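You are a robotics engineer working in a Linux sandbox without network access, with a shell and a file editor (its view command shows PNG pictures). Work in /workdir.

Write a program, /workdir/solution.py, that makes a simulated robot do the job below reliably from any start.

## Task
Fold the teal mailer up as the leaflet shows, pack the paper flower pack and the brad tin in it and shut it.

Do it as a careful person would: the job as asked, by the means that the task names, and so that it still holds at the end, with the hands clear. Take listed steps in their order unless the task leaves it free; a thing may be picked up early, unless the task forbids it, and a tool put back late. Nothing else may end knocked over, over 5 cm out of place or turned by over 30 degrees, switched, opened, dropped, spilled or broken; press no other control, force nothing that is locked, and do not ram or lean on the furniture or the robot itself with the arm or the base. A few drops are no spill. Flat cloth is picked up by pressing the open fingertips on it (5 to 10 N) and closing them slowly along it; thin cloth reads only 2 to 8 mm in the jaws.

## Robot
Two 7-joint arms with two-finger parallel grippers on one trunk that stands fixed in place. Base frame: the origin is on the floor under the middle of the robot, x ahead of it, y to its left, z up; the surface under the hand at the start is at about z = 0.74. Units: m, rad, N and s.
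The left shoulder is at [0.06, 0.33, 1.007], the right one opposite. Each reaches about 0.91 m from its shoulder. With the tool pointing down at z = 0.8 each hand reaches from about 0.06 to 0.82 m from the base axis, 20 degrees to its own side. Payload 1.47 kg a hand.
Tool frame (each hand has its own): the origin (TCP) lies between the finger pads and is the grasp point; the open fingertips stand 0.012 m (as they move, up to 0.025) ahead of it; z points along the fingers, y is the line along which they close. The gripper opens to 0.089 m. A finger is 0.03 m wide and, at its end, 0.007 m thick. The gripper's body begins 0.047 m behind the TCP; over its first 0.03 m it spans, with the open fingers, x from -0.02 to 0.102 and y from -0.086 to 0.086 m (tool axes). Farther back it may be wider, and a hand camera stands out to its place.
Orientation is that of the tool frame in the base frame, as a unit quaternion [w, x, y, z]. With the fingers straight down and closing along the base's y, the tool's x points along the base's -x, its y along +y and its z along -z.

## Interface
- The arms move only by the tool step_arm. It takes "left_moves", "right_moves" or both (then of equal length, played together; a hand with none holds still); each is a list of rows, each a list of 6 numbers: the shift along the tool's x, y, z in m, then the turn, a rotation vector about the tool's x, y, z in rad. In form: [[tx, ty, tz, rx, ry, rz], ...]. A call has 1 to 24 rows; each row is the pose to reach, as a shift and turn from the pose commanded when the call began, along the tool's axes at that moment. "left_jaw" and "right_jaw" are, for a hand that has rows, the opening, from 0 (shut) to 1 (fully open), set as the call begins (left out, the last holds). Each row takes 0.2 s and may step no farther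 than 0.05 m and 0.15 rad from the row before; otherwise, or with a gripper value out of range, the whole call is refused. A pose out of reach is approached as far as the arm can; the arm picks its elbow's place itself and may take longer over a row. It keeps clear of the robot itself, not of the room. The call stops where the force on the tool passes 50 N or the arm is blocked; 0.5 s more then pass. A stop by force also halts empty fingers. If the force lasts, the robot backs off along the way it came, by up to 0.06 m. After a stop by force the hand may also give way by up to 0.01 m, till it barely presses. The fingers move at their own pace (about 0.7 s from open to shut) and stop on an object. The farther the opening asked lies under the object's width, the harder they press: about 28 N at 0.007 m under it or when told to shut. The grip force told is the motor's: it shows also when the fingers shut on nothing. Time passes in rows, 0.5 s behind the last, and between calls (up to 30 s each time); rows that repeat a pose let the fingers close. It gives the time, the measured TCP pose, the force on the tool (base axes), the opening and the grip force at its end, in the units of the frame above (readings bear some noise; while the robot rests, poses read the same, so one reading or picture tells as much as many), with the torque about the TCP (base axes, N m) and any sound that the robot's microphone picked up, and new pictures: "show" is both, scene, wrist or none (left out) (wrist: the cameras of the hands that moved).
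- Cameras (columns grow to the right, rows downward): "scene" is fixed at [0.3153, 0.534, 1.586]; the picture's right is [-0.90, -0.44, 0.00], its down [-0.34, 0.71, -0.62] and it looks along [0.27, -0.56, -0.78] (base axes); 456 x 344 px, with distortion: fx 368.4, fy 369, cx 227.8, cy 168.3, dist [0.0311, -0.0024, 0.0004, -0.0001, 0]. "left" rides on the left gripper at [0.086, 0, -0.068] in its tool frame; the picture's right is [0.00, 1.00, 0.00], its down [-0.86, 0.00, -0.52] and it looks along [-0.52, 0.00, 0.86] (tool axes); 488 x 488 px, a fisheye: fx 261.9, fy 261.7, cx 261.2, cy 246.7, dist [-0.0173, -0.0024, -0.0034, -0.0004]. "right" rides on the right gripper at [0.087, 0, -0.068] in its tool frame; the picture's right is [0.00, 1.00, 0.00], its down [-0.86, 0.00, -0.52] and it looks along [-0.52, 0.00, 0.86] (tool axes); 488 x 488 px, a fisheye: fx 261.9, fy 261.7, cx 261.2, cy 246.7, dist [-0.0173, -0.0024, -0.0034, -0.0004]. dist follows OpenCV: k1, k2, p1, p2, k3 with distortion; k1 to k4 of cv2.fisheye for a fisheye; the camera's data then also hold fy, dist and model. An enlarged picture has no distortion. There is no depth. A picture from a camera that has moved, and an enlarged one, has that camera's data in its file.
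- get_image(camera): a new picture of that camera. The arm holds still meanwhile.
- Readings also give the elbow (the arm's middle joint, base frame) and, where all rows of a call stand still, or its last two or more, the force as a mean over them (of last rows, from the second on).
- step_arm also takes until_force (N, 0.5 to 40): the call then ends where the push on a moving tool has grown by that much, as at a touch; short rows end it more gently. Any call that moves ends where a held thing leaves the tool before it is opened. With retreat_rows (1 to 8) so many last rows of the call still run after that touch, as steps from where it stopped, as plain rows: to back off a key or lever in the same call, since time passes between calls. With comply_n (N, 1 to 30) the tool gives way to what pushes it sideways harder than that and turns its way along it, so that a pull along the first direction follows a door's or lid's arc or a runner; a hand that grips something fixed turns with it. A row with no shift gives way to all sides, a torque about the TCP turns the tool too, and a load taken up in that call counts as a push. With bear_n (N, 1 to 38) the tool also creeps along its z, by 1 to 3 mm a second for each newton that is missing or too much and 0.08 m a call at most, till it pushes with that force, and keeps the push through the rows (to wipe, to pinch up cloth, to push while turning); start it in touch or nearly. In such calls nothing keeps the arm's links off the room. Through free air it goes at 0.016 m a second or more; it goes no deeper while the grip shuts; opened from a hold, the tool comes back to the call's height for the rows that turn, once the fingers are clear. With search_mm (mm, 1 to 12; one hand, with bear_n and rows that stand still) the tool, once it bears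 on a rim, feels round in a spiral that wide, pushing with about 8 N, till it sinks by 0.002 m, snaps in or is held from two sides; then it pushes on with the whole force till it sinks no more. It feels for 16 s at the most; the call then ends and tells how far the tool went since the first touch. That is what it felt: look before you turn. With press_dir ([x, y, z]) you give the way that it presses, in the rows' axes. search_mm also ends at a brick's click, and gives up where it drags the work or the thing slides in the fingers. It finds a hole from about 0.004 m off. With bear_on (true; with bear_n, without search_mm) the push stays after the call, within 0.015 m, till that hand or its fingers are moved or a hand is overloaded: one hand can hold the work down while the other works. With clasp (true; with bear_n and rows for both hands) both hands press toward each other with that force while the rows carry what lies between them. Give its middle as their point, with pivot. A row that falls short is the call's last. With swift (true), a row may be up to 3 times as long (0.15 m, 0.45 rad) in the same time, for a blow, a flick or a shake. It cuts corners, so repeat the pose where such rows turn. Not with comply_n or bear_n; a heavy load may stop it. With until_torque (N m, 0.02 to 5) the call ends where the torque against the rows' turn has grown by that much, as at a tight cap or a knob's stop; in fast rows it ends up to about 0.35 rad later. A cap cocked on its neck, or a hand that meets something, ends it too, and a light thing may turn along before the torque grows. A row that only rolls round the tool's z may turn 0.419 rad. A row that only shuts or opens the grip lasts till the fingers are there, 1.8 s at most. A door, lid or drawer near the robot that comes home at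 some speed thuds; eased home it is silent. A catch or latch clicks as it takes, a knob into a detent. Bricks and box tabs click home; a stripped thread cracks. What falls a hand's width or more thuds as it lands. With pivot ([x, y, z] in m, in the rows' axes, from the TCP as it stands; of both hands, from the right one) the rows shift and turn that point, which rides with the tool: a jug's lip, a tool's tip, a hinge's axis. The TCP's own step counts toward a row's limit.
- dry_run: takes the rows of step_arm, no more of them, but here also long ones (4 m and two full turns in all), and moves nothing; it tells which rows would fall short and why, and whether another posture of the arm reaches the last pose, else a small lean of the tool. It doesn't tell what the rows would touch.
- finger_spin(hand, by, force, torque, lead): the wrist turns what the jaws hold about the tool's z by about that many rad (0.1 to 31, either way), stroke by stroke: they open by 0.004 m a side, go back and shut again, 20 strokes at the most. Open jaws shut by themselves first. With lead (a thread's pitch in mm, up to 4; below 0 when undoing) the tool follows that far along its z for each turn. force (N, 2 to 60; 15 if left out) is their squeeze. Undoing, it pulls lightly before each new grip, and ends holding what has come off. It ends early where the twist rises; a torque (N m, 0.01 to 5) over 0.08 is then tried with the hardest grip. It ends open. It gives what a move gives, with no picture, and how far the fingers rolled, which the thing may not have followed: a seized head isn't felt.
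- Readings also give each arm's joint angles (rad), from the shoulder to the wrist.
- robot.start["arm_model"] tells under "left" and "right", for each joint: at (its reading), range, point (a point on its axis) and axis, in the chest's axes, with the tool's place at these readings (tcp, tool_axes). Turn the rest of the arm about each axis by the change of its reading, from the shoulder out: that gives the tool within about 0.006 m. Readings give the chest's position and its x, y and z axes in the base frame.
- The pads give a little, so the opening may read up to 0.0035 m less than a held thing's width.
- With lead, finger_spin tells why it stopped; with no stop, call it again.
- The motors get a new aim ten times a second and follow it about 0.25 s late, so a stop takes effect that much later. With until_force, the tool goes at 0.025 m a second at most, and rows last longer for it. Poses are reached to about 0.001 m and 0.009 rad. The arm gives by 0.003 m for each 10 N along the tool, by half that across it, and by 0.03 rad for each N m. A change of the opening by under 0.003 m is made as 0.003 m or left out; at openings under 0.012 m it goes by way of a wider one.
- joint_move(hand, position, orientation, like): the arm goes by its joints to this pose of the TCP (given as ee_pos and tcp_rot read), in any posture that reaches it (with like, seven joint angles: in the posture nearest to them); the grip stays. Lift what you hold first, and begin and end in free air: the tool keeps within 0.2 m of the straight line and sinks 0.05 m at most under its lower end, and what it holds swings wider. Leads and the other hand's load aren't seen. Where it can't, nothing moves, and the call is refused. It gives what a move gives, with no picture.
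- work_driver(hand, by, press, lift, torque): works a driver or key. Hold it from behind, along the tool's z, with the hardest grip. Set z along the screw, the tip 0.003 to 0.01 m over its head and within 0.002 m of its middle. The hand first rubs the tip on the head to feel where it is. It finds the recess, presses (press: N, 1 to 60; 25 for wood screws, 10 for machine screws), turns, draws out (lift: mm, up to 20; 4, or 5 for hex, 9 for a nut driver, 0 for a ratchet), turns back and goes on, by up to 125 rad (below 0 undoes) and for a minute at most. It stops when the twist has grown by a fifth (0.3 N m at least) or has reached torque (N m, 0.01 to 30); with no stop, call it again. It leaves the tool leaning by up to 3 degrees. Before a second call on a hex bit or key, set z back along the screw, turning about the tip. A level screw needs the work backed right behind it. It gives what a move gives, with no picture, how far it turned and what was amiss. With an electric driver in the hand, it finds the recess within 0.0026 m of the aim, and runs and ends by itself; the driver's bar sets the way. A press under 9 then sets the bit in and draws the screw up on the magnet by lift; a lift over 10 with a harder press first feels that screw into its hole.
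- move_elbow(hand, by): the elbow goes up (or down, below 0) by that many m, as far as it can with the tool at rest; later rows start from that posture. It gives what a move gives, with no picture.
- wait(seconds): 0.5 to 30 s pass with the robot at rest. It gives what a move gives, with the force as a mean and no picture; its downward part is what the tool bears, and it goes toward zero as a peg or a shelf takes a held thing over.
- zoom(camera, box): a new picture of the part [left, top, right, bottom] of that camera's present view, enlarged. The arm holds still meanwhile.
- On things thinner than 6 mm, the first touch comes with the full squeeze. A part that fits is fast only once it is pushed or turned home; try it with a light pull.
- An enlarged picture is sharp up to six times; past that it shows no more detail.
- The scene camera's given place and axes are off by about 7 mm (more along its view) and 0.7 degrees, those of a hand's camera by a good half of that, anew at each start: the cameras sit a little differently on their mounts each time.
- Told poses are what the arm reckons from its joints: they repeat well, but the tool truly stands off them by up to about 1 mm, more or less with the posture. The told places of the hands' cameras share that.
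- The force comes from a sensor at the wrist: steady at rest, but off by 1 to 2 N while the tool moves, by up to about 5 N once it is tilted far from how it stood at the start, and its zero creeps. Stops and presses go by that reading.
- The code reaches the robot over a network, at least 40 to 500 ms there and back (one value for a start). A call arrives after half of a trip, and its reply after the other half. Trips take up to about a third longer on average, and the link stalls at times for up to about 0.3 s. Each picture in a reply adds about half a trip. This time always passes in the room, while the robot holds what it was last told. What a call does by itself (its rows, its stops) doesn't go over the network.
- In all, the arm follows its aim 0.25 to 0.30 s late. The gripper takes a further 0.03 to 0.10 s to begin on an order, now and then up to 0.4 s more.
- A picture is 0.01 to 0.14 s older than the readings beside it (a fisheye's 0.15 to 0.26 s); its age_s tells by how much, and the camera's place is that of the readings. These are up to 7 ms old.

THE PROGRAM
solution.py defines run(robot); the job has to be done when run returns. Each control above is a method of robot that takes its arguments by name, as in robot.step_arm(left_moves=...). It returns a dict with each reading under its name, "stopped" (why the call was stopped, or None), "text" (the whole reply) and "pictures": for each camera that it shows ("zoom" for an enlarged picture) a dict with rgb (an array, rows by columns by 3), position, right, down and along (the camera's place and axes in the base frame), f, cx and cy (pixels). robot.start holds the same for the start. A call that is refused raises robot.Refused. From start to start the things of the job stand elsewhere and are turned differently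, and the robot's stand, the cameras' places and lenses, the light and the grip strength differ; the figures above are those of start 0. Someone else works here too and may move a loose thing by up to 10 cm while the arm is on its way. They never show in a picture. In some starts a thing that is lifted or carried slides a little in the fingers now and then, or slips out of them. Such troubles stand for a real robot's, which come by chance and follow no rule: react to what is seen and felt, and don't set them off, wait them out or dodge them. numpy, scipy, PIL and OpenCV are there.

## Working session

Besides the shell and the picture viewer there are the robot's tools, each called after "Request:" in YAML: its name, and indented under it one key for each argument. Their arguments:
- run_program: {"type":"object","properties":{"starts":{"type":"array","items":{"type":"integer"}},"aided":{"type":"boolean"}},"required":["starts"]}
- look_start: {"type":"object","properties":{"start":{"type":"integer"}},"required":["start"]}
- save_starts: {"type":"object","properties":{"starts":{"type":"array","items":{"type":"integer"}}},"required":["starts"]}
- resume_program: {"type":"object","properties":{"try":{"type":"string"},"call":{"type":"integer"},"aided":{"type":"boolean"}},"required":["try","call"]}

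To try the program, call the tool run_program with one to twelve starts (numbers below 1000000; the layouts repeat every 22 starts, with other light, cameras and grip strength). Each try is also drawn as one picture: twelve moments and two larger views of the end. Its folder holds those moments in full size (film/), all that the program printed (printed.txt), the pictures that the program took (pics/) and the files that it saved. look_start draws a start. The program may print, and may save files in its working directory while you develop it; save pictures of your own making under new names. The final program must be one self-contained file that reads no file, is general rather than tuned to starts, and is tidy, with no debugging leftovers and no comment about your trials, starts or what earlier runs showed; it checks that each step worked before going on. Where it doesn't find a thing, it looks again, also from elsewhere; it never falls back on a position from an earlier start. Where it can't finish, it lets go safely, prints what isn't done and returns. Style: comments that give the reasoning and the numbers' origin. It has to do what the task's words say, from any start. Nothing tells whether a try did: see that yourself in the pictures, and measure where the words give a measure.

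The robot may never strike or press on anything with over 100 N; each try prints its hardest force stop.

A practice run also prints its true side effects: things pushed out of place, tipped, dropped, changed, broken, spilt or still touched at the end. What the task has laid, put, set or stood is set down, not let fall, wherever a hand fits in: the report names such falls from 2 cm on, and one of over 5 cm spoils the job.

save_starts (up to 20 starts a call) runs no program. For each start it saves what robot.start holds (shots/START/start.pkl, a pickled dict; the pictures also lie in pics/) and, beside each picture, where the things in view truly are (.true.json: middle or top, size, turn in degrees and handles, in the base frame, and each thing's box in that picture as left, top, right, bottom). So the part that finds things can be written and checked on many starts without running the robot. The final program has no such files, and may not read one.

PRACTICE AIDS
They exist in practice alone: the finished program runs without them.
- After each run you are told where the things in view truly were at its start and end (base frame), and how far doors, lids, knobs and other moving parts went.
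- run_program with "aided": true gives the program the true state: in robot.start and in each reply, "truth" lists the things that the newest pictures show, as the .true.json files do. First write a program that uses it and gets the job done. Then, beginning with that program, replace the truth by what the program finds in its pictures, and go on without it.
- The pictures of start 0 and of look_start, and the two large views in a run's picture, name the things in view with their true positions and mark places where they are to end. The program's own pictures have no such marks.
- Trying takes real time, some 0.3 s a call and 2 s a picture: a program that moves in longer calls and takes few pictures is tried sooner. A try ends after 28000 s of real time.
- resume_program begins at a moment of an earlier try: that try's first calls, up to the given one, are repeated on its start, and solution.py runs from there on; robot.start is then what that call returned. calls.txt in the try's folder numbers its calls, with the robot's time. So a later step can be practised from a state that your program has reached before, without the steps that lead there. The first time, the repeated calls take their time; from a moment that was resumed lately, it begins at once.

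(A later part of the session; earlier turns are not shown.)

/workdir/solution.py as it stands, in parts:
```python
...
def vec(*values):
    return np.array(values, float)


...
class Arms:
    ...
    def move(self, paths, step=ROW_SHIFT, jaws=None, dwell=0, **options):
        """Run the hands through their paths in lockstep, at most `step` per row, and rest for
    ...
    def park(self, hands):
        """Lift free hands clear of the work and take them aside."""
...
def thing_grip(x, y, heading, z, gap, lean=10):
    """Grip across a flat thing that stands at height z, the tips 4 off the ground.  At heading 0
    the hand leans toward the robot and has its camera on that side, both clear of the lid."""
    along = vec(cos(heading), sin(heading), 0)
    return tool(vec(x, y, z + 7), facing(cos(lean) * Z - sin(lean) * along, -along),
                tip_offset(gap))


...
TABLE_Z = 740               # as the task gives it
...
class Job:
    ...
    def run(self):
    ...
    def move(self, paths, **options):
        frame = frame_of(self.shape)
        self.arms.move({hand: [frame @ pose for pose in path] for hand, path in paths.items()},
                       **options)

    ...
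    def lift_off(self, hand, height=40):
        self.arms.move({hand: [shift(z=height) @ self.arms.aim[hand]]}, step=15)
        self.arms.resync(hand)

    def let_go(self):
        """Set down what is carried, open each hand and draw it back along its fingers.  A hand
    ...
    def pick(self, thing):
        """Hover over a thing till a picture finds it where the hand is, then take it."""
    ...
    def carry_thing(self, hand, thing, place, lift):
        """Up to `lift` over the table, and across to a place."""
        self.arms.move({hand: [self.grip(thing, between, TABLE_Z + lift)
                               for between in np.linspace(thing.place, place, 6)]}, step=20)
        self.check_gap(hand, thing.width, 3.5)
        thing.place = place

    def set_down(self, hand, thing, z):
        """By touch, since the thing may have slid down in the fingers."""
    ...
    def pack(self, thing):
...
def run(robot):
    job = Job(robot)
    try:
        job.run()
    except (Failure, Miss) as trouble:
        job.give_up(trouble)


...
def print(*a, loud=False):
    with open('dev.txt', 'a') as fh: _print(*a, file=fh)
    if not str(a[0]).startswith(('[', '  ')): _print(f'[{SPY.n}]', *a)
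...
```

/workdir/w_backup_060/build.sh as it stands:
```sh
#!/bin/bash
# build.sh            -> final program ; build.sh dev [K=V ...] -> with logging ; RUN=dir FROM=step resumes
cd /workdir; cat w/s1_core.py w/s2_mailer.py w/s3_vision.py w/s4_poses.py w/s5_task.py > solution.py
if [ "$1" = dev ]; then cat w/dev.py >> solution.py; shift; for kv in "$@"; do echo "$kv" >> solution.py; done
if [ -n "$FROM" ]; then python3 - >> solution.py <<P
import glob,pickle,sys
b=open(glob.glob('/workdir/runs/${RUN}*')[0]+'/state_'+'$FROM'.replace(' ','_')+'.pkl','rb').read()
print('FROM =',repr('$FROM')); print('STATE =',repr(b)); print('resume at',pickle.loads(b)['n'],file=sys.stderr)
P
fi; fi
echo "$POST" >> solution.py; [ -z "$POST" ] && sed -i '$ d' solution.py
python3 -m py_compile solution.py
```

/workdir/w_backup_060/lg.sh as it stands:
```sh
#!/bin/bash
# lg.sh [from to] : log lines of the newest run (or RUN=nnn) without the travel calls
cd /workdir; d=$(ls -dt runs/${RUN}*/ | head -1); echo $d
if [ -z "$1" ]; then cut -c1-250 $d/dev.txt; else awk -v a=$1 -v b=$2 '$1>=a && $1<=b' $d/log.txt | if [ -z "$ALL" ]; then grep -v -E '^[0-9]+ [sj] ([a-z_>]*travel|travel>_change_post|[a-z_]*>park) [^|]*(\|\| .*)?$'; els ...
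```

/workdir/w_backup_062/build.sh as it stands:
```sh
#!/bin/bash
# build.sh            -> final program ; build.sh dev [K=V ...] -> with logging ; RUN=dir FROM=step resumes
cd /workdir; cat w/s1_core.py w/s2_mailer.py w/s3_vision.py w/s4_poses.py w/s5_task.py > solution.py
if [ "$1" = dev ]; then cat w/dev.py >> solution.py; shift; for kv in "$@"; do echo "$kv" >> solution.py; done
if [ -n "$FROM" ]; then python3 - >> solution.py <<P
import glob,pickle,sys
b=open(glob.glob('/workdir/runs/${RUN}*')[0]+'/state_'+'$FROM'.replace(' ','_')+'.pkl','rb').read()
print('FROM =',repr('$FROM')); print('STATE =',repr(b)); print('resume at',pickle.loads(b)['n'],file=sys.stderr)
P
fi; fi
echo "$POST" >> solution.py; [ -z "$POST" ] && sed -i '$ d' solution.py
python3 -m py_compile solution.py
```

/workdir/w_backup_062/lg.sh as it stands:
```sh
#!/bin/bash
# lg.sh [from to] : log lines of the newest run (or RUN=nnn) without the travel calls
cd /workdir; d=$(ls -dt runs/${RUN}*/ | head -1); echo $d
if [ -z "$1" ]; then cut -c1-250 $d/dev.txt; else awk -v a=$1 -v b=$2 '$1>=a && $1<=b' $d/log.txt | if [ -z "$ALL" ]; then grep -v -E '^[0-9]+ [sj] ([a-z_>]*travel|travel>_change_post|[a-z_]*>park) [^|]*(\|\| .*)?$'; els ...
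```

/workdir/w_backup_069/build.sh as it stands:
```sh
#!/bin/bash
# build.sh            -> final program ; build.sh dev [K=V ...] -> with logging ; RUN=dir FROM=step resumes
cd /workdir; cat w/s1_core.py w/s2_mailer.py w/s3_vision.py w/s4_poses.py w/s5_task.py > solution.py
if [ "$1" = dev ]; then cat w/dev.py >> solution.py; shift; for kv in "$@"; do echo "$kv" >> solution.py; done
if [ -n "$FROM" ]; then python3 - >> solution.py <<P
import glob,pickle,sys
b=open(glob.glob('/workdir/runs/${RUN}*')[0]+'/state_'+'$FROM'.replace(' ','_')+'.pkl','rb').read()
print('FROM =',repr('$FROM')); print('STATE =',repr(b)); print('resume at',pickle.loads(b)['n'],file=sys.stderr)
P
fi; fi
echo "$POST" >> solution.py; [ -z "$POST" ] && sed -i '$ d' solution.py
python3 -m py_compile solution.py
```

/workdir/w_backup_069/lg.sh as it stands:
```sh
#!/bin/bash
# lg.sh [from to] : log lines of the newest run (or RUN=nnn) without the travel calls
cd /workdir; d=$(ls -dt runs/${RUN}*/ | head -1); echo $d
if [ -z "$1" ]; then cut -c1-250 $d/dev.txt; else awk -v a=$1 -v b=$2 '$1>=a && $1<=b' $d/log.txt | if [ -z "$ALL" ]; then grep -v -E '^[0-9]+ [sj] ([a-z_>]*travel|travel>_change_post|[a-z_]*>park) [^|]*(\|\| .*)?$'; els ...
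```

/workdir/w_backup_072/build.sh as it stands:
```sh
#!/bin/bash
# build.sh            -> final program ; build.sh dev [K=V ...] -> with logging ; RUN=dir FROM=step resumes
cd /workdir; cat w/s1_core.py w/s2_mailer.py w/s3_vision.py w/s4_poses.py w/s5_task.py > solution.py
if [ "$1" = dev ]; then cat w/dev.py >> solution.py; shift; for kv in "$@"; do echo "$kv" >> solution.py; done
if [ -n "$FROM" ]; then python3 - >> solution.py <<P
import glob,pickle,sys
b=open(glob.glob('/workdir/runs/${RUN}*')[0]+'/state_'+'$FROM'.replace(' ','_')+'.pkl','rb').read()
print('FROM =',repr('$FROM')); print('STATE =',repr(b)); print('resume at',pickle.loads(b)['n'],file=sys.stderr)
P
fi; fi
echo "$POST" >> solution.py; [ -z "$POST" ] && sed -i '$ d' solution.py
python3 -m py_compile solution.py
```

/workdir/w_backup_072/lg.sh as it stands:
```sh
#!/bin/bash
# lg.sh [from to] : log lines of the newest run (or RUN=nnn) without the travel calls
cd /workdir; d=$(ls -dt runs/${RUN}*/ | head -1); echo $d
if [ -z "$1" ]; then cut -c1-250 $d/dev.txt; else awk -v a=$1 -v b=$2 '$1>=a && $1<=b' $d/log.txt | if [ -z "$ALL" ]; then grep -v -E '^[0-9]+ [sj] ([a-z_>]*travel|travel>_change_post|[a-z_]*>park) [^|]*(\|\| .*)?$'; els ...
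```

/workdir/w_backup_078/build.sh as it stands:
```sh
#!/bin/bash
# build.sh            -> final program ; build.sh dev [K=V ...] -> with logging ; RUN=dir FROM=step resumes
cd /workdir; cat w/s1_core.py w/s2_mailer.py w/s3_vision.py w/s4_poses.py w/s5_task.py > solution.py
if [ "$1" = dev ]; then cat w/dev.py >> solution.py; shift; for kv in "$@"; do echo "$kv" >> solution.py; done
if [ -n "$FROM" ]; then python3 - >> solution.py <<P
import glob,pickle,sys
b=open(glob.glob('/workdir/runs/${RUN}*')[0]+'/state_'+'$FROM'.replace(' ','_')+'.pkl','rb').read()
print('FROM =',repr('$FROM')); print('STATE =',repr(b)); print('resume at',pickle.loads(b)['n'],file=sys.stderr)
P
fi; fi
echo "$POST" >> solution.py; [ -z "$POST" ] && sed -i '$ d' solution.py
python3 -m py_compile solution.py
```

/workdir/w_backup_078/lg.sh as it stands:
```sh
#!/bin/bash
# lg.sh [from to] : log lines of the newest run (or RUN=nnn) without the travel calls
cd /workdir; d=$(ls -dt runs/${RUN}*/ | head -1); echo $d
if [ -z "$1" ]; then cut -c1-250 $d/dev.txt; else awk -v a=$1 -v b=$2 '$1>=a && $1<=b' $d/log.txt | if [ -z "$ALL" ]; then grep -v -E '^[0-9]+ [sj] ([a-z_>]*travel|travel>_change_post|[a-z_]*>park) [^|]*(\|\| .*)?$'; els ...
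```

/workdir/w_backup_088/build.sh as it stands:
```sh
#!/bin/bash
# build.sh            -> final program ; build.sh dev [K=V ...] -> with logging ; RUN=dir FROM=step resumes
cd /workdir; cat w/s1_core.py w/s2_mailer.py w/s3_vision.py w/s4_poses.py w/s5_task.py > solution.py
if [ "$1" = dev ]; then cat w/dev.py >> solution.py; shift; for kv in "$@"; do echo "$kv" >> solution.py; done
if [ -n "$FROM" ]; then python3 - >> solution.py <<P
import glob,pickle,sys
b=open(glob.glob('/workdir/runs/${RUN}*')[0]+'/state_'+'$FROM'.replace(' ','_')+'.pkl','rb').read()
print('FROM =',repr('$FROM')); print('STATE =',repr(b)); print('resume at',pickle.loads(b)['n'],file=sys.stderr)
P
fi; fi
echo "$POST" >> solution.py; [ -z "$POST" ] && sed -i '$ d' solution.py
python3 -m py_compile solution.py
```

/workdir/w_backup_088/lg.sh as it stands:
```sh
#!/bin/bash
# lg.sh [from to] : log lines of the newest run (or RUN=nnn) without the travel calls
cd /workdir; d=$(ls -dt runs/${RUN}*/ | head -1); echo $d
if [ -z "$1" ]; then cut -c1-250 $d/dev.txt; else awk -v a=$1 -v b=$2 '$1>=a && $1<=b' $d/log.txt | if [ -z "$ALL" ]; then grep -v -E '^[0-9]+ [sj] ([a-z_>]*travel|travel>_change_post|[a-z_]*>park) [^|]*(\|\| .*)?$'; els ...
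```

```bash
cd /workdir && cat w/pr.sh; cat w/p_stuck.py; grep -n "==" runs/089_start4019/dev.txt
```

```text
#!/bin/bash
# pr.sh probe.py K=V...  (RUN, FROM in env)
cd /workdir; p=$1; shift; w/build.sh dev "CHEAT=False" "run=run_probe" "$@"; cat $p >> solution.py
def probe(job):
    job.arms.holding.add('left'); job.let_go(); job.look({k: job.shape[k] for k in WALLS})
    job.survey = lambda: None; job.run()
5:[16] == front wall up
11:[111] == back wall up
13:[149] == left ears in
15:[190] == right ears in
17:[231] == right side wall locked
22:[318] == left side wall locked
24:[364] == paper flower pack packed
29:[398] == brad tin packed
34:[430] == flap creased
36:[455] == flap tucked in
38:[497] == lid shut
```

```bash
cd /workdir && cat > w/p_far.py <<'P'
def probe(job):
    global lean_for
    A = job.arms; pack = job.things[0]
    normal = lean_for
    lean_for = lambda hand, place: -10
    hand = job.pick(pack); old = pack.place.copy()
    lean_for = normal
    job.carry_thing(hand, pack, vec(*FAR), 9); job.set_down(hand, pack, TABLE_Z); job.lift_off(hand)
    if STRETCH:
        try: A.move({hand: [thing_grip(*FAR, TABLE_Z + 45, 46)]}, jaws={hand: 88})
        except Miss as m: print('forced:', m)
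        job.let_go()
    A.park([hand])
    pack.place = old
    job.survey = lambda: None; job.run()
P
w/pr.sh w/p_far.py "FAR=(746,173,144)" "STRETCH=True" "UNTIL='front wall up'" && python3 -m py_compile solution.py
```

```text
(no output)
```

Request:
run_program:
  starts: [4019]
  aided: false

```text
start 4019: the program ran to its end; ended at 236 s after 134 calls; force stops 0; side effects: none; picture: runs/090_start4019/film.png
truly, at the start (base frame, m): teal mailer middle [0.581, -0.195, 0.741], turned -89.0 degrees; paper flower pack middle [0.658, 0.215, 0.749], turned -37.0 degrees; teal mailer inside top [0.585, -0.195, 0.743], turned -89.0 degrees; brad tin middle [0.657, -0.462, 0.749], turned 10.0 degrees; teal mailer left inner wall middle [0.577, -0.009, 0.741], turned to 0.0 degrees (shut 90.0, open 0.0); teal mailer left front ear middle [0.496, -0.089, 0.741], turned to -0.0 degrees (shut 90.0, open 0.0); teal mailer left wall top middle [0.578, -0.042, 0.741], turned to 0.0 degrees (shut 90.0, open 0.0); teal mailer left outer wall middle [0.578, -0.076, 0.741], turned to -0.0 degrees (shut 90.0, open 0.0); teal mailer right front ear middle [0.501, -0.305, 0.741], turned to -0.0 degrees (shut 90.0, open 0.0); teal mailer right inner wall middle [0.585, -0.381, 0.741], turned to 0.0 degrees (shut 90.0, open 0.0); teal mailer right wall top middle [0.584, -0.348, 0.741], turned to 0.0 degrees (shut 90.0, open 0.0); teal mailer left back ear middle [0.661, -0.085, 0.741], turned to 0.0 degrees (shut 90.0, open 0.0); teal mailer front wall middle [0.497, -0.197, 0.741], turned to 0.0 degrees (shut 90.0, open 0.0); teal mailer right outer wall middle [0.584, -0.314, 0.741], turned to -0.0 degrees (shut 90.0, open 0.0); teal mailer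 right back ear middle [0.666, -0.302, 0.741], turned to 0.0 degrees (shut 90.0, open 0.0); teal mailer back wall middle [0.665, -0.193, 0.741], turned to -0.0 degrees (shut 90.0, open 0.0)
truly, at the end (base frame, m): teal mailer middle [0.453, 0.005, 0.742], turned -90.0 degrees; paper flower pack middle [0.691, 0.311, 0.749], turned -120.0 degrees; teal mailer inside top [0.457, 0.005, 0.743], turned -90.0 degrees; brad tin middle [0.657, -0.462, 0.749], turned 10.0 degrees; teal mailer left inner wall middle [0.454, 0.191, 0.742], turned to -0.0 degrees (shut 90.0, open 0.0); teal mailer right inner wall middle [0.453, -0.181, 0.742], turned to 0.0 degrees (shut 90.0, open 0.0); teal mailer left wall top middle [0.454, 0.158, 0.742], turned to 0.0 degrees (shut 90.0, open 0.0); teal mailer right wall top middle [0.453, -0.148, 0.742], turned to 0.0 degrees (shut 90.0, open 0.0); teal mailer left back ear middle [0.536, 0.113, 0.742], turned to 0.0 degrees (shut 90.0, open 0.0); teal mailer left outer wall middle [0.454, 0.124, 0.742], turned to 0.1 degrees (shut 90.0, open 0.0); teal mailer right back ear middle [0.536, -0.104, 0.742], turned to 0.1 degrees (shut 90.0, open 0.0); teal mailer right outer wall middle [0.453, -0.114, 0.742], turned to 0.1 degrees (shut 90.0, open 0.0); teal mailer left front ear middle [0.386, 0.113, 0.767], turned to 0.2 degrees (shut 90.0, open 0.0); teal mailer right front ear middle [0.386, -0.104, 0.767], turned to 0.0 degrees (shut 90.0, open 0.0); teal mailer left lid wing middle [0.62, 0.104, 0.742], turned to 0.0 degrees (shut 90.0, open 0.0); teal mailer right lid wing middle [0.62, -0.095, 0.742], turned to 0.0 degrees (shut 90.0, open 0.0)
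truly, parts that move: teal mailer left inner wall turns from 90 (shut) to 0 (open) degrees: 0 at the start, 0 to 0 on the way, -0 at the end; teal mailer left front ear turns from 90 (shut) to 0 (open) degrees: -0 at the start, -0 to 0.2 on the way, 0.2 at the end; teal mailer left wall top turns from 90 (shut) to 0 (open) degrees: 0 at the start, 0 to 0 on the way, 0 at the end; teal mailer left outer wall turns from 90 (shut) to 0 (open) degrees: -0 at the start, -0 to 0.1 on the way, 0.1 at the end; teal mailer right front ear turns from 90 (shut) to 0 (open) degrees: -0 at the start, -0 to -0 on the way, 0 at the end; teal mailer right inner wall turns from 90 (shut) to 0 (open) degrees: 0 at the start, 0 to 0 on the way, 0 at the end; teal mailer right wall top turns from 90 (shut) to 0 (open) degrees: 0 at the start, 0 to 0 on the way, 0 at the end; teal mailer left back ear turns from 90 (shut) to 0 (open) degrees: 0 at the start, 0 to 0 on the way, 0 at the end
[33] forced: left hand out of reach, approached as far as the arm can: row 3 (row 3: the arm is stretched; short by 0.004 m and 0.087 rad)
[35] letting go: left hand out of reach, approached as far as the arm can: row 2 (row 2: the arm is stretched; short by 0.018 m and 0.0 rad)
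```

```bash
cd /workdir && cut -c1-120 runs/090_start4019/dev.txt; ALL=1 W=170 w/lg.sh 27 56
```

```text
[16]   paper flower pack [658.9 217.6 -36. ] 
[16]   brad tin [ 659.7 -464.9    0. ] 
[16] survey x=581.8 y=-195.9 yaw=1.4
  edge 434.0 {'left': array([ 3.4,  0.2, -3.2,  0.2,  0.1, -0.6]), 'right': array([ 4.8, -1.2, -3.4,  0.1, -0.1, -0.1])}
[22]   paper flower pack [657.4 213.9 -36. ] 
[24]   paper flower pack [657.7 213.5 -36. ] 
forced: left hand out of reach, approached as far as the arm can: row 3 (row 3: the arm is stretched; short by 0.004 m a
letting go: left hand out of reach, approached as far as the arm can: row 2 (row 2: the arm is stretched; short by 0.018
[40] == front wall up
[45]   paper flower pack [747.8 170.9 -36. ] 
[47]   paper flower pack [745.6 171.4 -36. ] 
[62] look x=581.9 y=-195.9 yaw=1.5
[93] look x=502.2 y=1.7 yaw=-1.3
[134] look x=452.6 y=5.0 yaw=0.2 FW=59.2
runs/090_start4019/
27 s pick>set_jaws L[86.3 407.8 5.9] F[0.1 -0.1 -0.1] g45.3 e0.5
28 s probe>carry_thing L[173.1 365. 15.1] F[0. 0.4 -0.3] g45.3 e0.7
29 s probe>set_down L[173.5 364.7 9.3] F[0.1 -0.5 -0.1] g45.3 e0.4
30 s set_down>touch L[173.9 364.6 5.8] F[0.5 -0.3 0.7] g45.3 e4.1 | stopped in row 4 (left hand): the force on the tool changed by as much as was asked; the commanded pos
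31 s set_down>set_jaws L[173.9 364.6 5.8] F[0.3 -0.1 0.4] g51.2 e0.0
32 s probe>lift_off L[172.8 364.6 44.7] F[0. 0. -0.1] g51.2 e1.6
33 s run_probe>probe L[171.4 364.8 48.8] F[0.4 0. 0.1] g88.3 e4.2 | left hand out of reach, approached as far as the arm can: row 3 (row 3: the arm is stretched; short by
34 s unpinch>set_jaws L[171.1 365.2 48.7] F[0.3 -0.3 0.4] g88.3 e0.4
35 s let_go>unpinch L[171.7 365.3 67.3] F[0.6 -0.3 0.2] g88.3 e51.6 | left hand out of reach, approached as far as the arm can: row 2 (row 2: the arm is stretched; short 
36 s unpinch>set_jaws R[-71.9 -2.5 190.2] F[-0.9 -1.4 0.8] g88.7 e0.3
37 s let_go>unpinch R[-73.6 -64.5 223.1] F[-0.9 -1.2 1.] g88.7 e0.6
38 s park>_reaches L[169.5 365.8 84.7] F[-0.1 0. 0.2] g88.3 e377.3 | left hand out of reach, approached as far as the arm can: row 1 (row 1: the arm is stretched; short b
39 s _rise>_reaches L[166.5 367.1 102.7] F[0.3 -0.3 0.4] g88.3 e42.5 | left hand out of reach, approached as far as the arm can: row 2 (row 2: the arm is stretched; short
40 s _rise>_reaches L[128.3 376.6 146.8] F[0.2 -0.2 0.5] g88.3 e1.8
41 s park>_reaches L[-140.3 480.7 267.] F[0.5 -0.2 0.3] g88.3 e2.1
42 j _cp_logged>_change_post L[-140.9 478.5 262.7] F[0.4 0.3 0.1] g88.3 e0.7 q[0.32, -0.36, -0.15, 2.22, -0.06, 1.28, -1.71]
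43 s pick>travel L[85.7 407.3 115.1] F[0.3 -0.2 0.1] g88.3 e0.7
44 s pick>sight L[85.8 407.4 115.6] F[0.2 -0.3 0.3] g88.3 e0.2
46 s pick>sight L[174.7 362.6 50.7] F[0.3 -0.2 -0.1] g88.3 e0.6
48 s set_aside>pick L[173. 362.9 51.1] F[0.3 -0.5 0.3] g88.3 e0.4
49 s set_aside>pick L[172.5 363.1 5.3] F[0. 0. -0.3] g72.5 e0.6
50 s pick>set_jaws L[173. 362.9 5.9] F[0.1 0. -0.1] g45.3 e0.2
51 s put_aside>carry_thing L[120.9 502.8 14.6] F[0.1 -0.2 -0.3] g45.3 e0.3
52 s put_aside>set_down L[120.7 502.5 10.1] F[0.3 -0.4 0.] g45.3 e0.6
53 s set_down>touch L[121. 502.7 6.] F[0.5 -0.5 0.6] g45.3 e4.3 | stopped in row 4 (left hand): the force on the tool changed by as much as was asked; the commanded pose 
54 s set_down>set_jaws L[120.9 502.7 6.] F[0.3 -0.2 0.] g51.2 e0.0
55 s put_aside>lift_off L[120.8 503.3 45.9] F[0.3 -0.1 -0.3] g51.2 e0.6
56 s park>_reaches L[-143. 477. 265.3] F[0.2 -0.6 0.1] g51.2 e1.4 R[-153.7 -58.7 278.1] F[-1. -1.5 1.] g88.7 e0.6
```

```bash
cd /workdir && RUN=089 FROM="paper flower pack packed" w/pr.sh w/p_far.py "FAR=(765,335,175)" "STRETCH=False" "UNTIL='brad tin packed'" && python3 -m py_compile solution.py
```

```text
resume at 364
```

Request:
resume_program:
  try: "089_start4019"
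  call: 364
  aided: false

```text
start 4019: the program ran to its end; ended at 821 s after 83 calls; force stops 0; side effects: none; picture: runs/091_start4019/film.png
truly, at the start (base frame, m): teal mailer middle [0.581, -0.195, 0.741], turned -89.0 degrees; paper flower pack middle [0.658, 0.215, 0.749], turned -37.0 degrees; teal mailer inside top [0.585, -0.195, 0.743], turned -89.0 degrees; brad tin middle [0.657, -0.462, 0.749], turned 10.0 degrees; teal mailer left inner wall middle [0.577, -0.009, 0.741], turned to 0.0 degrees (shut 90.0, open 0.0); teal mailer left front ear middle [0.496, -0.089, 0.741], turned to -0.0 degrees (shut 90.0, open 0.0); teal mailer left wall top middle [0.578, -0.042, 0.741], turned to 0.0 degrees (shut 90.0, open 0.0); teal mailer left outer wall middle [0.578, -0.076, 0.741], turned to -0.0 degrees (shut 90.0, open 0.0); teal mailer right front ear middle [0.501, -0.305, 0.741], turned to -0.0 degrees (shut 90.0, open 0.0); teal mailer right inner wall middle [0.585, -0.381, 0.741], turned to 0.0 degrees (shut 90.0, open 0.0); teal mailer right wall top middle [0.584, -0.348, 0.741], turned to 0.0 degrees (shut 90.0, open 0.0); teal mailer left back ear middle [0.661, -0.085, 0.741], turned to 0.0 degrees (shut 90.0, open 0.0); teal mailer front wall middle [0.497, -0.197, 0.741], turned to 0.0 degrees (shut 90.0, open 0.0); teal mailer right outer wall middle [0.584, -0.314, 0.741], turned to -0.0 degrees (shut 90.0, open 0.0); teal mailer right back ear middle [0.666, -0.302, 0.741], turned to 0.0 degrees (shut 90.0, open 0.0); teal mailer back wall middle [0.665, -0.193, 0.741], turned to -0.0 degrees (shut 90.0, open 0.0)
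truly, at the end (base frame, m): teal mailer middle [0.51, 0.003, 0.741], turned -90.0 degrees; paper flower pack middle [0.514, 0.052, 0.752], turned 0.0 degrees; teal mailer inside top [0.514, 0.003, 0.743], turned -90.0 degrees; brad tin middle [0.513, -0.014, 0.752], turned 70.0 degrees; teal mailer left lid wing middle [0.561, 0.102, 0.855], turned to 0.1 degrees (shut 90.0, open 0.0); teal mailer left wall top middle [0.509, 0.088, 0.802], turned to 90.9 degrees (shut 90.0, open 0.0); teal mailer left outer wall middle [0.509, 0.091, 0.772], turned to 89.5 degrees (shut 90.0, open 0.0); teal mailer left inner wall middle [0.509, 0.084, 0.772], turned to 88.4 degrees (shut 90.0, open 0.0); teal mailer tuck flap middle [0.559, 0.003, 0.933], turned to -0.0 degrees (shut 90.0, open 0.0); teal mailer lid middle [0.562, 0.003, 0.854], turned to 3.1 degrees (shut 90.0, open 0.0); teal mailer back wall middle [0.564, 0.003, 0.772], turned to 89.2 degrees (shut 90.0, open 0.0); teal mailer front wall middle [0.456, 0.002, 0.772], turned to 89.6 degrees (shut 90.0, open 0.0); teal mailer right lid wing middle [0.563, -0.096, 0.855], turned to 0.1 degrees (shut 90.0, open 0.0); teal mailer right wall top middle [0.51, -0.083, 0.803], turned to 90.1 degrees (shut 90.0, open 0.0); teal mailer right outer wall middle [0.51, -0.086, 0.772], turned to 89.5 degrees (shut 90.0, open 0.0); teal mailer right inner wall middle [0.51, -0.079, 0.773], turned to 89.2 degrees (shut 90.0, open 0.0)
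truly, parts that move: teal mailer left inner wall turns from 90 (shut) to 0 (open) degrees: 0 at the start, 0 to 109.1 on the way, 88.4 at the end; teal mailer left front ear turns from 90 (shut) to 0 (open) degrees: -0 at the start, -0 to 172 on the way, 89.5 at the end; teal mailer left wall top turns from 90 (shut) to 0 (open) degrees: 0 at the start, 0 to 99.3 on the way, 90.9 at the end; teal mailer left outer wall turns from 90 (shut) to 0 (open) degrees: -0 at the start, -1 to 90.4 on the way, 89.5 at the end; teal mailer right front ear turns from 90 (shut) to 0 (open) degrees: -0 at the start, -0 to 172 on the way, 89.5 at the end; teal mailer right inner wall turns from 90 (shut) to 0 (open) degrees: 0 at the start, 0 to 101.1 on the way, 89.2 at the end; teal mailer right wall top turns from 90 (shut) to 0 (open) degrees: 0 at the start, 0 to 99.1 on the way, 90.1 at the end; teal mailer left back ear turns from 90 (shut) to 0 (open) degrees: 0 at the start, -0.3 to 172 on the way, 89.5 at the end
```

```bash
cd /workdir && cut -c1-120 runs/091_start4019/dev.txt; W=120 w/lg.sh 18 52
```

```text
[6]   paper flower pack [659.4 313.1  60. ] 
[8]   paper flower pack [660.2 313.   60. ] 
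[17] == paper flower pack packed
[23]   paper flower pack [764.2 335.1  -4. ] 
[25]   paper flower pack [763.3 335.4  -6. ] 
[45] look x=509.7 y=3.4 yaw=0.9
[50]   paper flower pack [512.   49.6   2. ] 
[51] == brad tin packed
[57]   brad tin [ 657.6 -462.1    0. ] 
[59]   brad tin [ 657.7 -461.2    0. ] 
[77] look x=510.1 y=3.4 yaw=0.7
[82]   brad tin [513.1 -13.4   0. ] 
runs/091_start4019/
18 s park>_reaches L[-71.5 276.3 265.5] F[0. 0.2 0.6] g51.2 e0.9
19 j _cp_logged>_change_post L[-75.6 282.2 271.3] F[-0.1 -0.2 0.2] g51.2 e0.4 q[0.53, -0.48, -0.32, 2.3, -0.2, 1.21, -0.
20 j _cp_logged>_change_post L[-76.6 276.3 263.5] F[-0.1 0. 0.5] g51.2 e0.6 q[0.3, -0.36, -0.13, 2.22, -0.05, 1.28, -1.7
22 s pick>sight L[154.5 306.6 116.2] F[0. 0.4 0.4] g88.7 e0.8
24 s pick>sight L[259. 327.7 50.7] F[0.1 0.3 0.4] g88.7 e0.3
26 s pack>pick L[258.3 328.6 50.] F[0. 0.4 0.5] g88.7 e1.0
27 s pack>pick L[257.7 328. 5.3] F[0. 0.2 0.3] g71.9 e0.5
28 s pick>set_jaws L[257.5 328. 5.5] F[0. 0. 0.6] g45.6 e0.4
29 s put_in>carry_thing L[0.5 300.2 14.4] F[0. 0.1 0.3] g45.3 e0.4
30 s put_in>carry_thing L[2.8 150.6 15.1] F[0.3 0.2 -0.1] g45.3 e0.9
31 s put_in>carry_thing L[3. 18.1 78.5] F[0.3 0.4 0.6] g45.3 e0.8
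32 s put_in>set_down L[2. 17.6 13.] F[0.4 0.1 0.] g45.3 e0.7
33 s set_down>touch L[2.6 18.2 8.4] F[-0.1 0.3 0.4] g45.3 e3.9 | stopped in row 4 (left hand): the force on the tool cha
34 s set_down>set_jaws L[2.6 18.1 8.4] F[-0.2 0.2 0.3] g51.2 e0.1
35 s put_in>lift_off L[2.2 18.4 84.5] F[-0.1 0.3 0.4] g51.2 e0.5
36 s pack>push_to_slot L[1.6 -25.1 87.6] F[0.2 0. 0.3] g0.0 e0.7
37 s pack>push_to_slot L[2. 7.7 9.6] F[-0.1 0.1 0.5] g0.0 e0.4
38 s pack>push_to_slot L[1.1 3.8 88.2] F[-0.1 0.5 0.3] g0.0 e1.1
39 s park>_reaches L[-73.7 277.1 264.4] F[0. 0.2 0.2] g0.0 e2.1 R[-84.2 -261.1 277.9] F[-0.6 -1.4 1.3] g88.7 e0.7
40 j _cp_logged>_change_post L[-97.3 264.9 239.5] F[-0.3 0. 0.4] g0.0 e0.3 q[-0.16, -0.36, 0.03, 2.33, 0.47, 1.32, -2.62
41 j _cp_logged>_change_post L[-76.6 256.2 274.] F[-0.4 -0.1 0.4] g0.0 e0.3 q[-0.25, -0.19, -0.13, 2.27, 0.85, 1.55, -2.
42 j _cp_logged>_change_post R[-84.1 -260.8 274.5] F[-0.4 -1.7 1.9] g88.7 e0.4 q[-0.24, -0.19, -0.13, 2.27, 0.85, 1.55, 
46 s park>_reaches L[-76.5 255.3 277.6] F[-0.5 0. 0.7] g88.3 e1.4
47 j _cp_logged>_change_post L[-110.8 259.2 236.8] F[0.1 -0.5 0.8] g88.3 e0.9 q[0.02, -0.26, -0.15, 2.25, 0.44, 1.45, -1
48 j _cp_logged>_change_post L[-75.9 277. 263.7] F[0.2 -0.1 0.5] g88.3 e0.4 q[0.29, -0.36, -0.13, 2.22, -0.05, 1.28, -1.
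51 s park>_reaches L[-71. 278.6 265.3] F[0.1 0.1 0.4] g88.3 e0.8
52 s park>_reaches R[-84.1 -260.4 278.3] F[-0.7 -1.9 1.4] g88.7 e0.4
```

```bash
cd /workdir && sed -i 's/pack.place = old$/pack.place = vec(old[0], old[1], FAR[2])/' w/p_far.py && RUN=089 FROM="paper flower pack packed" w/pr.sh w/p_far.py "FAR=(765,335,175)" "STRETCH=False" "UNTIL='paper flower pack packed'" && python3 -m py_compile solution.py
```

```text
resume at 364
```

Request:
resume_program:
  try: "089_start4019"
  call: 364
  aided: false

```text
start 4019: the program ran to its end; ended at 790 s after 67 calls; force stops 0; side effects: none; picture: runs/092_start4019/film.png
truly, at the start (base frame, m): teal mailer middle [0.581, -0.195, 0.741], turned -89.0 degrees; paper flower pack middle [0.658, 0.215, 0.749], turned -37.0 degrees; teal mailer inside top [0.585, -0.195, 0.743], turned -89.0 degrees; brad tin middle [0.657, -0.462, 0.749], turned 10.0 degrees; teal mailer left inner wall middle [0.577, -0.009, 0.741], turned to 0.0 degrees (shut 90.0, open 0.0); teal mailer left front ear middle [0.496, -0.089, 0.741], turned to -0.0 degrees (shut 90.0, open 0.0); teal mailer left wall top middle [0.578, -0.042, 0.741], turned to 0.0 degrees (shut 90.0, open 0.0); teal mailer left outer wall middle [0.578, -0.076, 0.741], turned to -0.0 degrees (shut 90.0, open 0.0); teal mailer right front ear middle [0.501, -0.305, 0.741], turned to -0.0 degrees (shut 90.0, open 0.0); teal mailer right inner wall middle [0.585, -0.381, 0.741], turned to 0.0 degrees (shut 90.0, open 0.0); teal mailer right wall top middle [0.584, -0.348, 0.741], turned to 0.0 degrees (shut 90.0, open 0.0); teal mailer left back ear middle [0.661, -0.085, 0.741], turned to 0.0 degrees (shut 90.0, open 0.0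); teal mailer front wall middle [0.497, -0.197, 0.741], turned to 0.0 degrees (shut 90.0, open 0.0); teal mailer right outer wall middle [0.584, -0.314, 0.741], turned to -0.0 degrees (shut 90.0, open 0.0); teal mailer right back ear middle [0.666, -0.302, 0.741], turned to 0.0 degrees (shut 90.0, open 0.0); teal mailer back wall middle [0.665, -0.193, 0.741], turned to -0.0 degrees (shut 90.0, open 0.0)
truly, at the end (base frame, m): teal mailer middle [0.51, 0.003, 0.741], turned -90.0 degrees; paper flower pack middle [0.513, 0.048, 0.752], turned -179.0 degrees; teal mailer inside top [0.514, 0.003, 0.743], turned -90.0 degrees; brad tin middle [0.657, -0.462, 0.749], turned 10.0 degrees; teal mailer right lid wing middle [0.563, -0.096, 0.855], turned to 0.1 degrees (shut 90.0, open 0.0); teal mailer right wall top middle [0.51, -0.083, 0.803], turned to 90.1 degrees (shut 90.0, open 0.0); teal mailer right outer wall middle [0.51, -0.086, 0.772], turned to 89.5 degrees (shut 90.0, open 0.0); teal mailer right inner wall middle [0.51, -0.079, 0.773], turned to 89.2 degrees (shut 90.0, open 0.0); teal mailer tuck flap middle [0.559, 0.003, 0.933], turned to -0.0 degrees (shut 90.0, open 0.0); teal mailer lid middle [0.562, 0.003, 0.854], turned to 3.1 degrees (shut 90.0, open 0.0); teal mailer left lid wing middle [0.561, 0.102, 0.855], turned to 0.1 degrees (shut 90.0, open 0.0); teal mailer front wall middle [0.456, 0.002, 0.772], turned to 89.6 degrees (shut 90.0, open 0.0); teal mailer back wall middle [0.564, 0.003, 0.772], turned to 89.2 degrees (shut 90.0, open 0.0); teal mailer left wall top middle [0.509, 0.088, 0.802], turned to 90.9 degrees (shut 90.0, open 0.0); teal mailer left outer wall middle [0.509, 0.091, 0.772], turned to 89.5 degrees (shut 90.0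, open 0.0); teal mailer left inner wall middle [0.509, 0.084, 0.772], turned to 88.4 degrees (shut 90.0, open 0.0)
truly, parts that move: teal mailer left inner wall turns from 90 (shut) to 0 (open) degrees: 0 at the start, 0 to 88.4 on the way, 88.4 at the end; teal mailer left front ear turns from 90 (shut) to 0 (open) degrees: -0 at the start, -0 to -0 on the way, -0 at the end; teal mailer left wall top turns from 90 (shut) to 0 (open) degrees: 0 at the start, 0 to 90.9 on the way, 90.9 at the end; teal mailer left outer wall turns from 90 (shut) to 0 (open) degrees: -0 at the start, -0 to 89.5 on the way, 89.5 at the end; teal mailer right front ear turns from 90 (shut) to 0 (open) degrees: -0 at the start, -0 to -0 on the way, -0 at the end; teal mailer right inner wall turns from 90 (shut) to 0 (open) degrees: 0 at the start, 0 to 89.2 on the way, 89.2 at the end; teal mailer right wall top turns from 90 (shut) to 0 (open) degrees: 0 at the start, 0 to 90.1 on the way, 90.1 at the end; teal mailer left back ear turns from 90 (shut) to 0 (open) degrees: 0 at the start, 0 to 89.5 on the way, 89.5 at the end
```

```bash
cd /workdir && cut -c1-120 runs/092_start4019/dev.txt; W=120 w/lg.sh 20 56 | grep -v ' j '
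```

```text
[6]   paper flower pack [659.7 313.   60. ] 
[8]   paper flower pack [660.5 313.   60. ] 
[17] == paper flower pack packed
[23]   paper flower pack [768.9 333.1  -6. ] 
[25]   paper flower pack [766.6 333.   -6. ] 
[39]   paper flower pack [689.2 330.4  60. ] 
[41]   paper flower pack [688.9 331.3  60. ] 
[61] look x=509.8 y=3.0 yaw=0.8
[66]   paper flower pack [510.9  49.4   0. ] 
runs/092_start4019/
22 s pick>sight L[154.2 307.1 115.4] F[0.1 0.1 0.4] g88.7 e0.3
24 s pick>sight L[263.4 325.5 50.1] F[0.1 0.3 0.] g88.7 e0.6
26 s pack>pick L[261.1 325.6 50.8] F[0.1 0.3 0.3] g88.7 e0.1
27 s pack>pick L[261.2 325.3 5.8] F[0.1 0.3 0.3] g71.9 e0.2
28 s pick>set_jaws L[261. 325.6 5.8] F[-0.1 0.1 0.5] g45.3 e0.2
29 s put_aside>carry_thing L[183.7 323.7 14.7] F[0.3 0. 0.] g45.3 e0.6
30 s put_aside>set_down L[184.1 323.2 9.2] F[0.3 0.1 0.1] g45.3 e0.6
31 s set_down>touch L[184.9 323.3 5.8] F[0.3 -0.1 0.9] g45.3 e4.2 | stopped in row 4 (left hand): the force on the tool 
32 s set_down>set_jaws L[185. 323.3 5.8] F[0.1 -0.2 0.6] g51.2 e0.1
33 s put_aside>lift_off L[184. 323.5 45.7] F[0.3 -0.2 0.5] g51.2 e0.9
34 s park>_reaches L[-78.8 272.4 265.8] F[-0.1 -0.2 0.] g51.5 e1.4
38 s pick>sight L[184.4 323.1 115.8] F[-0.1 -0.1 0.8] g88.7 e0.7
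40 s pick>sight L[183.4 323.8 50.9] F[-0.1 -0.2 0.4] g88.7 e0.4
42 s put_in>pick L[183.4 325. 50.9] F[-0.1 0. 0.3] g88.7 e0.2
43 s put_in>pick L[183.2 325.2 5.] F[0. 0.1 0.4] g71.9 e0.7
44 s pick>set_jaws L[183.4 325.1 6.7] F[-0.3 0. 3.2] g45.3 e1.0
45 s put_in>carry_thing L[-0.2 299.7 14.3] F[0.3 0.3 0.] g45.3 e0.7
46 s put_in>carry_thing L[1.8 149.4 14.4] F[-0.2 0.3 0.] g45.3 e0.8
47 s put_in>carry_thing L[2.2 17.7 78.3] F[-0.2 0. 0.2] g45.3 e0.5
48 s put_in>set_down L[2.2 17.5 12.7] F[0. -0.1 0.4] g45.3 e0.5
49 s set_down>touch L[2.2 17.5 9.9] F[0.1 0.2 0.7] g45.3 e5.4 | stopped in row 3 (left hand): the force on the tool chan
50 s set_down>set_jaws L[2.2 17.5 9.9] F[0. 0.4 0.4] g51.2 e0.0
51 s put_in>lift_off L[2.1 18.1 86.] F[0. 0.3 0.1] g51.2 e0.6
52 s pack>push_to_slot L[1.7 -25.1 87.5] F[0.4 0.3 0.5] g0.0 e0.6
53 s pack>push_to_slot L[1.8 8.1 9.8] F[0. -0.2 0.3] g0.0 e0.4
54 s pack>push_to_slot L[1.6 3.8 87.7] F[0. 0.2 0.2] g0.0 e0.6
55 s park>_reaches L[-70.1 277. 264.9] F[-0.1 0.5 0.2] g0.0 e1.9 R[-83.5 -260.7 277.9] F[-0.8 -1.4 1.4] g88.7 e0.9
```

```bash
cd /workdir && w/build.sh && cp solution.py w/plain_093.py; awk 'length>100{print FILENAME": "FNR}' solution.py; python3 -m pyflakes solution.py 2>/dev/null; grep -n -i -E "truth|pickle|open\(|run [0-9]|trial|debug" solution.py; diff w/plain_087.py solution.py | grep '^>' | cut -c3- | head -90
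```

```text
533:    def score(trial):
534:        surprise = sum(abs(trial[name] - expected[name]) for name in joints)
535:        return sum(e[cover(view, trial)].sum() for view, e in zip(views, evidence)) - surprise
    def bear_down(self, hand, force):
        """Press on what the tool touches, till the hand is next moved.  bear_n overshoots if much
        of the force is missing, so the arm's give, 0.3 for each N, is taken up first."""
        for _ in range(3):
            missing = force - self.reading[hand + "_wrist_force"][2]
            self.move({hand: [shift(z=-0.3 * missing) @ self.aim[hand]]}, step=2, dwell=1)
        self.move({hand: [self.aim[hand]]}, dwell=4, bear_n=force, bear_on=True,
                  press_dir=(-self.aim[hand][2, :3]).tolist())
        self.resync(hand)

        """Once a hand is up, joint moves take it on from any posture.  If the arm is stretched
        before that, it is drawn in; if the wrist's last joint, which rolls the tool, is at its
        limit, it is eased back."""
        eased = self.aim[hand]
        for _ in range(4):
            if "stretched" in self.reading["text"]:
                inward = unit(SHOULDER[hand] - self.aim[hand][:2, 3])
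                eased = shift(*(40 * inward)) @ self.aim[hand]
            else:
                roll = -0.3 * sense * np.sign(self.reading[hand + "_joint angles"][6])
                eased = moved(self.aim[hand], 0 * Z, roll * Z)
        self.lean = None            # of the hand that has taken it
def thing_grip(x, y, heading, z, gap, lean=10):
    return tool(vec(x, y, z + 7), facing(cos(lean) * Z - sin(lean) * along, -along),
                tip_offset(gap))


def lean_for(hand, place):
    """The usual lean for a thing at this place or, if that would stretch the arm, the opposite.
    The wrist, 247 behind the TCP, gets 710 from the shoulder; 30 of that are kept in hand."""
    def stretch(lean):
        wrist = backed(thing_grip(*place, 0, 0, lean), 247)[:2, 3]
        return max(680, np.linalg.norm(wrist - SHOULDER[hand]))

    return min((10, -10), key=stretch)
        self.arms.bear_down(hand, force)
    def over(self, hand, thing, place, height):
        return thing_grip(*place, TABLE_Z + height, thing.width, lean_for(hand, place))

    def grip(self, thing, place, z):
        return thing_grip(*place, z, thing.width, thing.lean)

            self.arms.move({hand: [self.over(hand, thing, (*place[:2], heading), height)]}, dwell=1)
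        self.arms.travel({hand: self.over(hand, thing, place, 110)}, "down", WIDE_OPEN)
        self.arms.move({hand: [self.over(hand, thing, place, 45)]}, dwell=1)
        self.arms.move({hand: [self.over(hand, thing, place, 0)]}, until_force=5,
        thing.place, thing.lean = place, lean_for(hand, place)
        self.arms.move({hand: [self.grip(thing, between, TABLE_Z + lift)
            self.arms.move({hand: [self.grip(thing, thing.place, z + 4)]}, until_force=3)
            self.arms.touch(hand, self.grip(thing, thing.place, z - 4))
        if not np.array_equal(self.spot_for(thing, shapes), thing.place[:2]):
            self.put_aside(self.pick(thing), thing, shapes)

    def put_aside(self, hand, thing, shapes):
        wing.  If it was taken from afar, the hand would lean into the lid, and takes it anew."""
        while thing.lean < 0:
            self.put_aside(hand, thing, ())
            hand = self.pick(thing)
```

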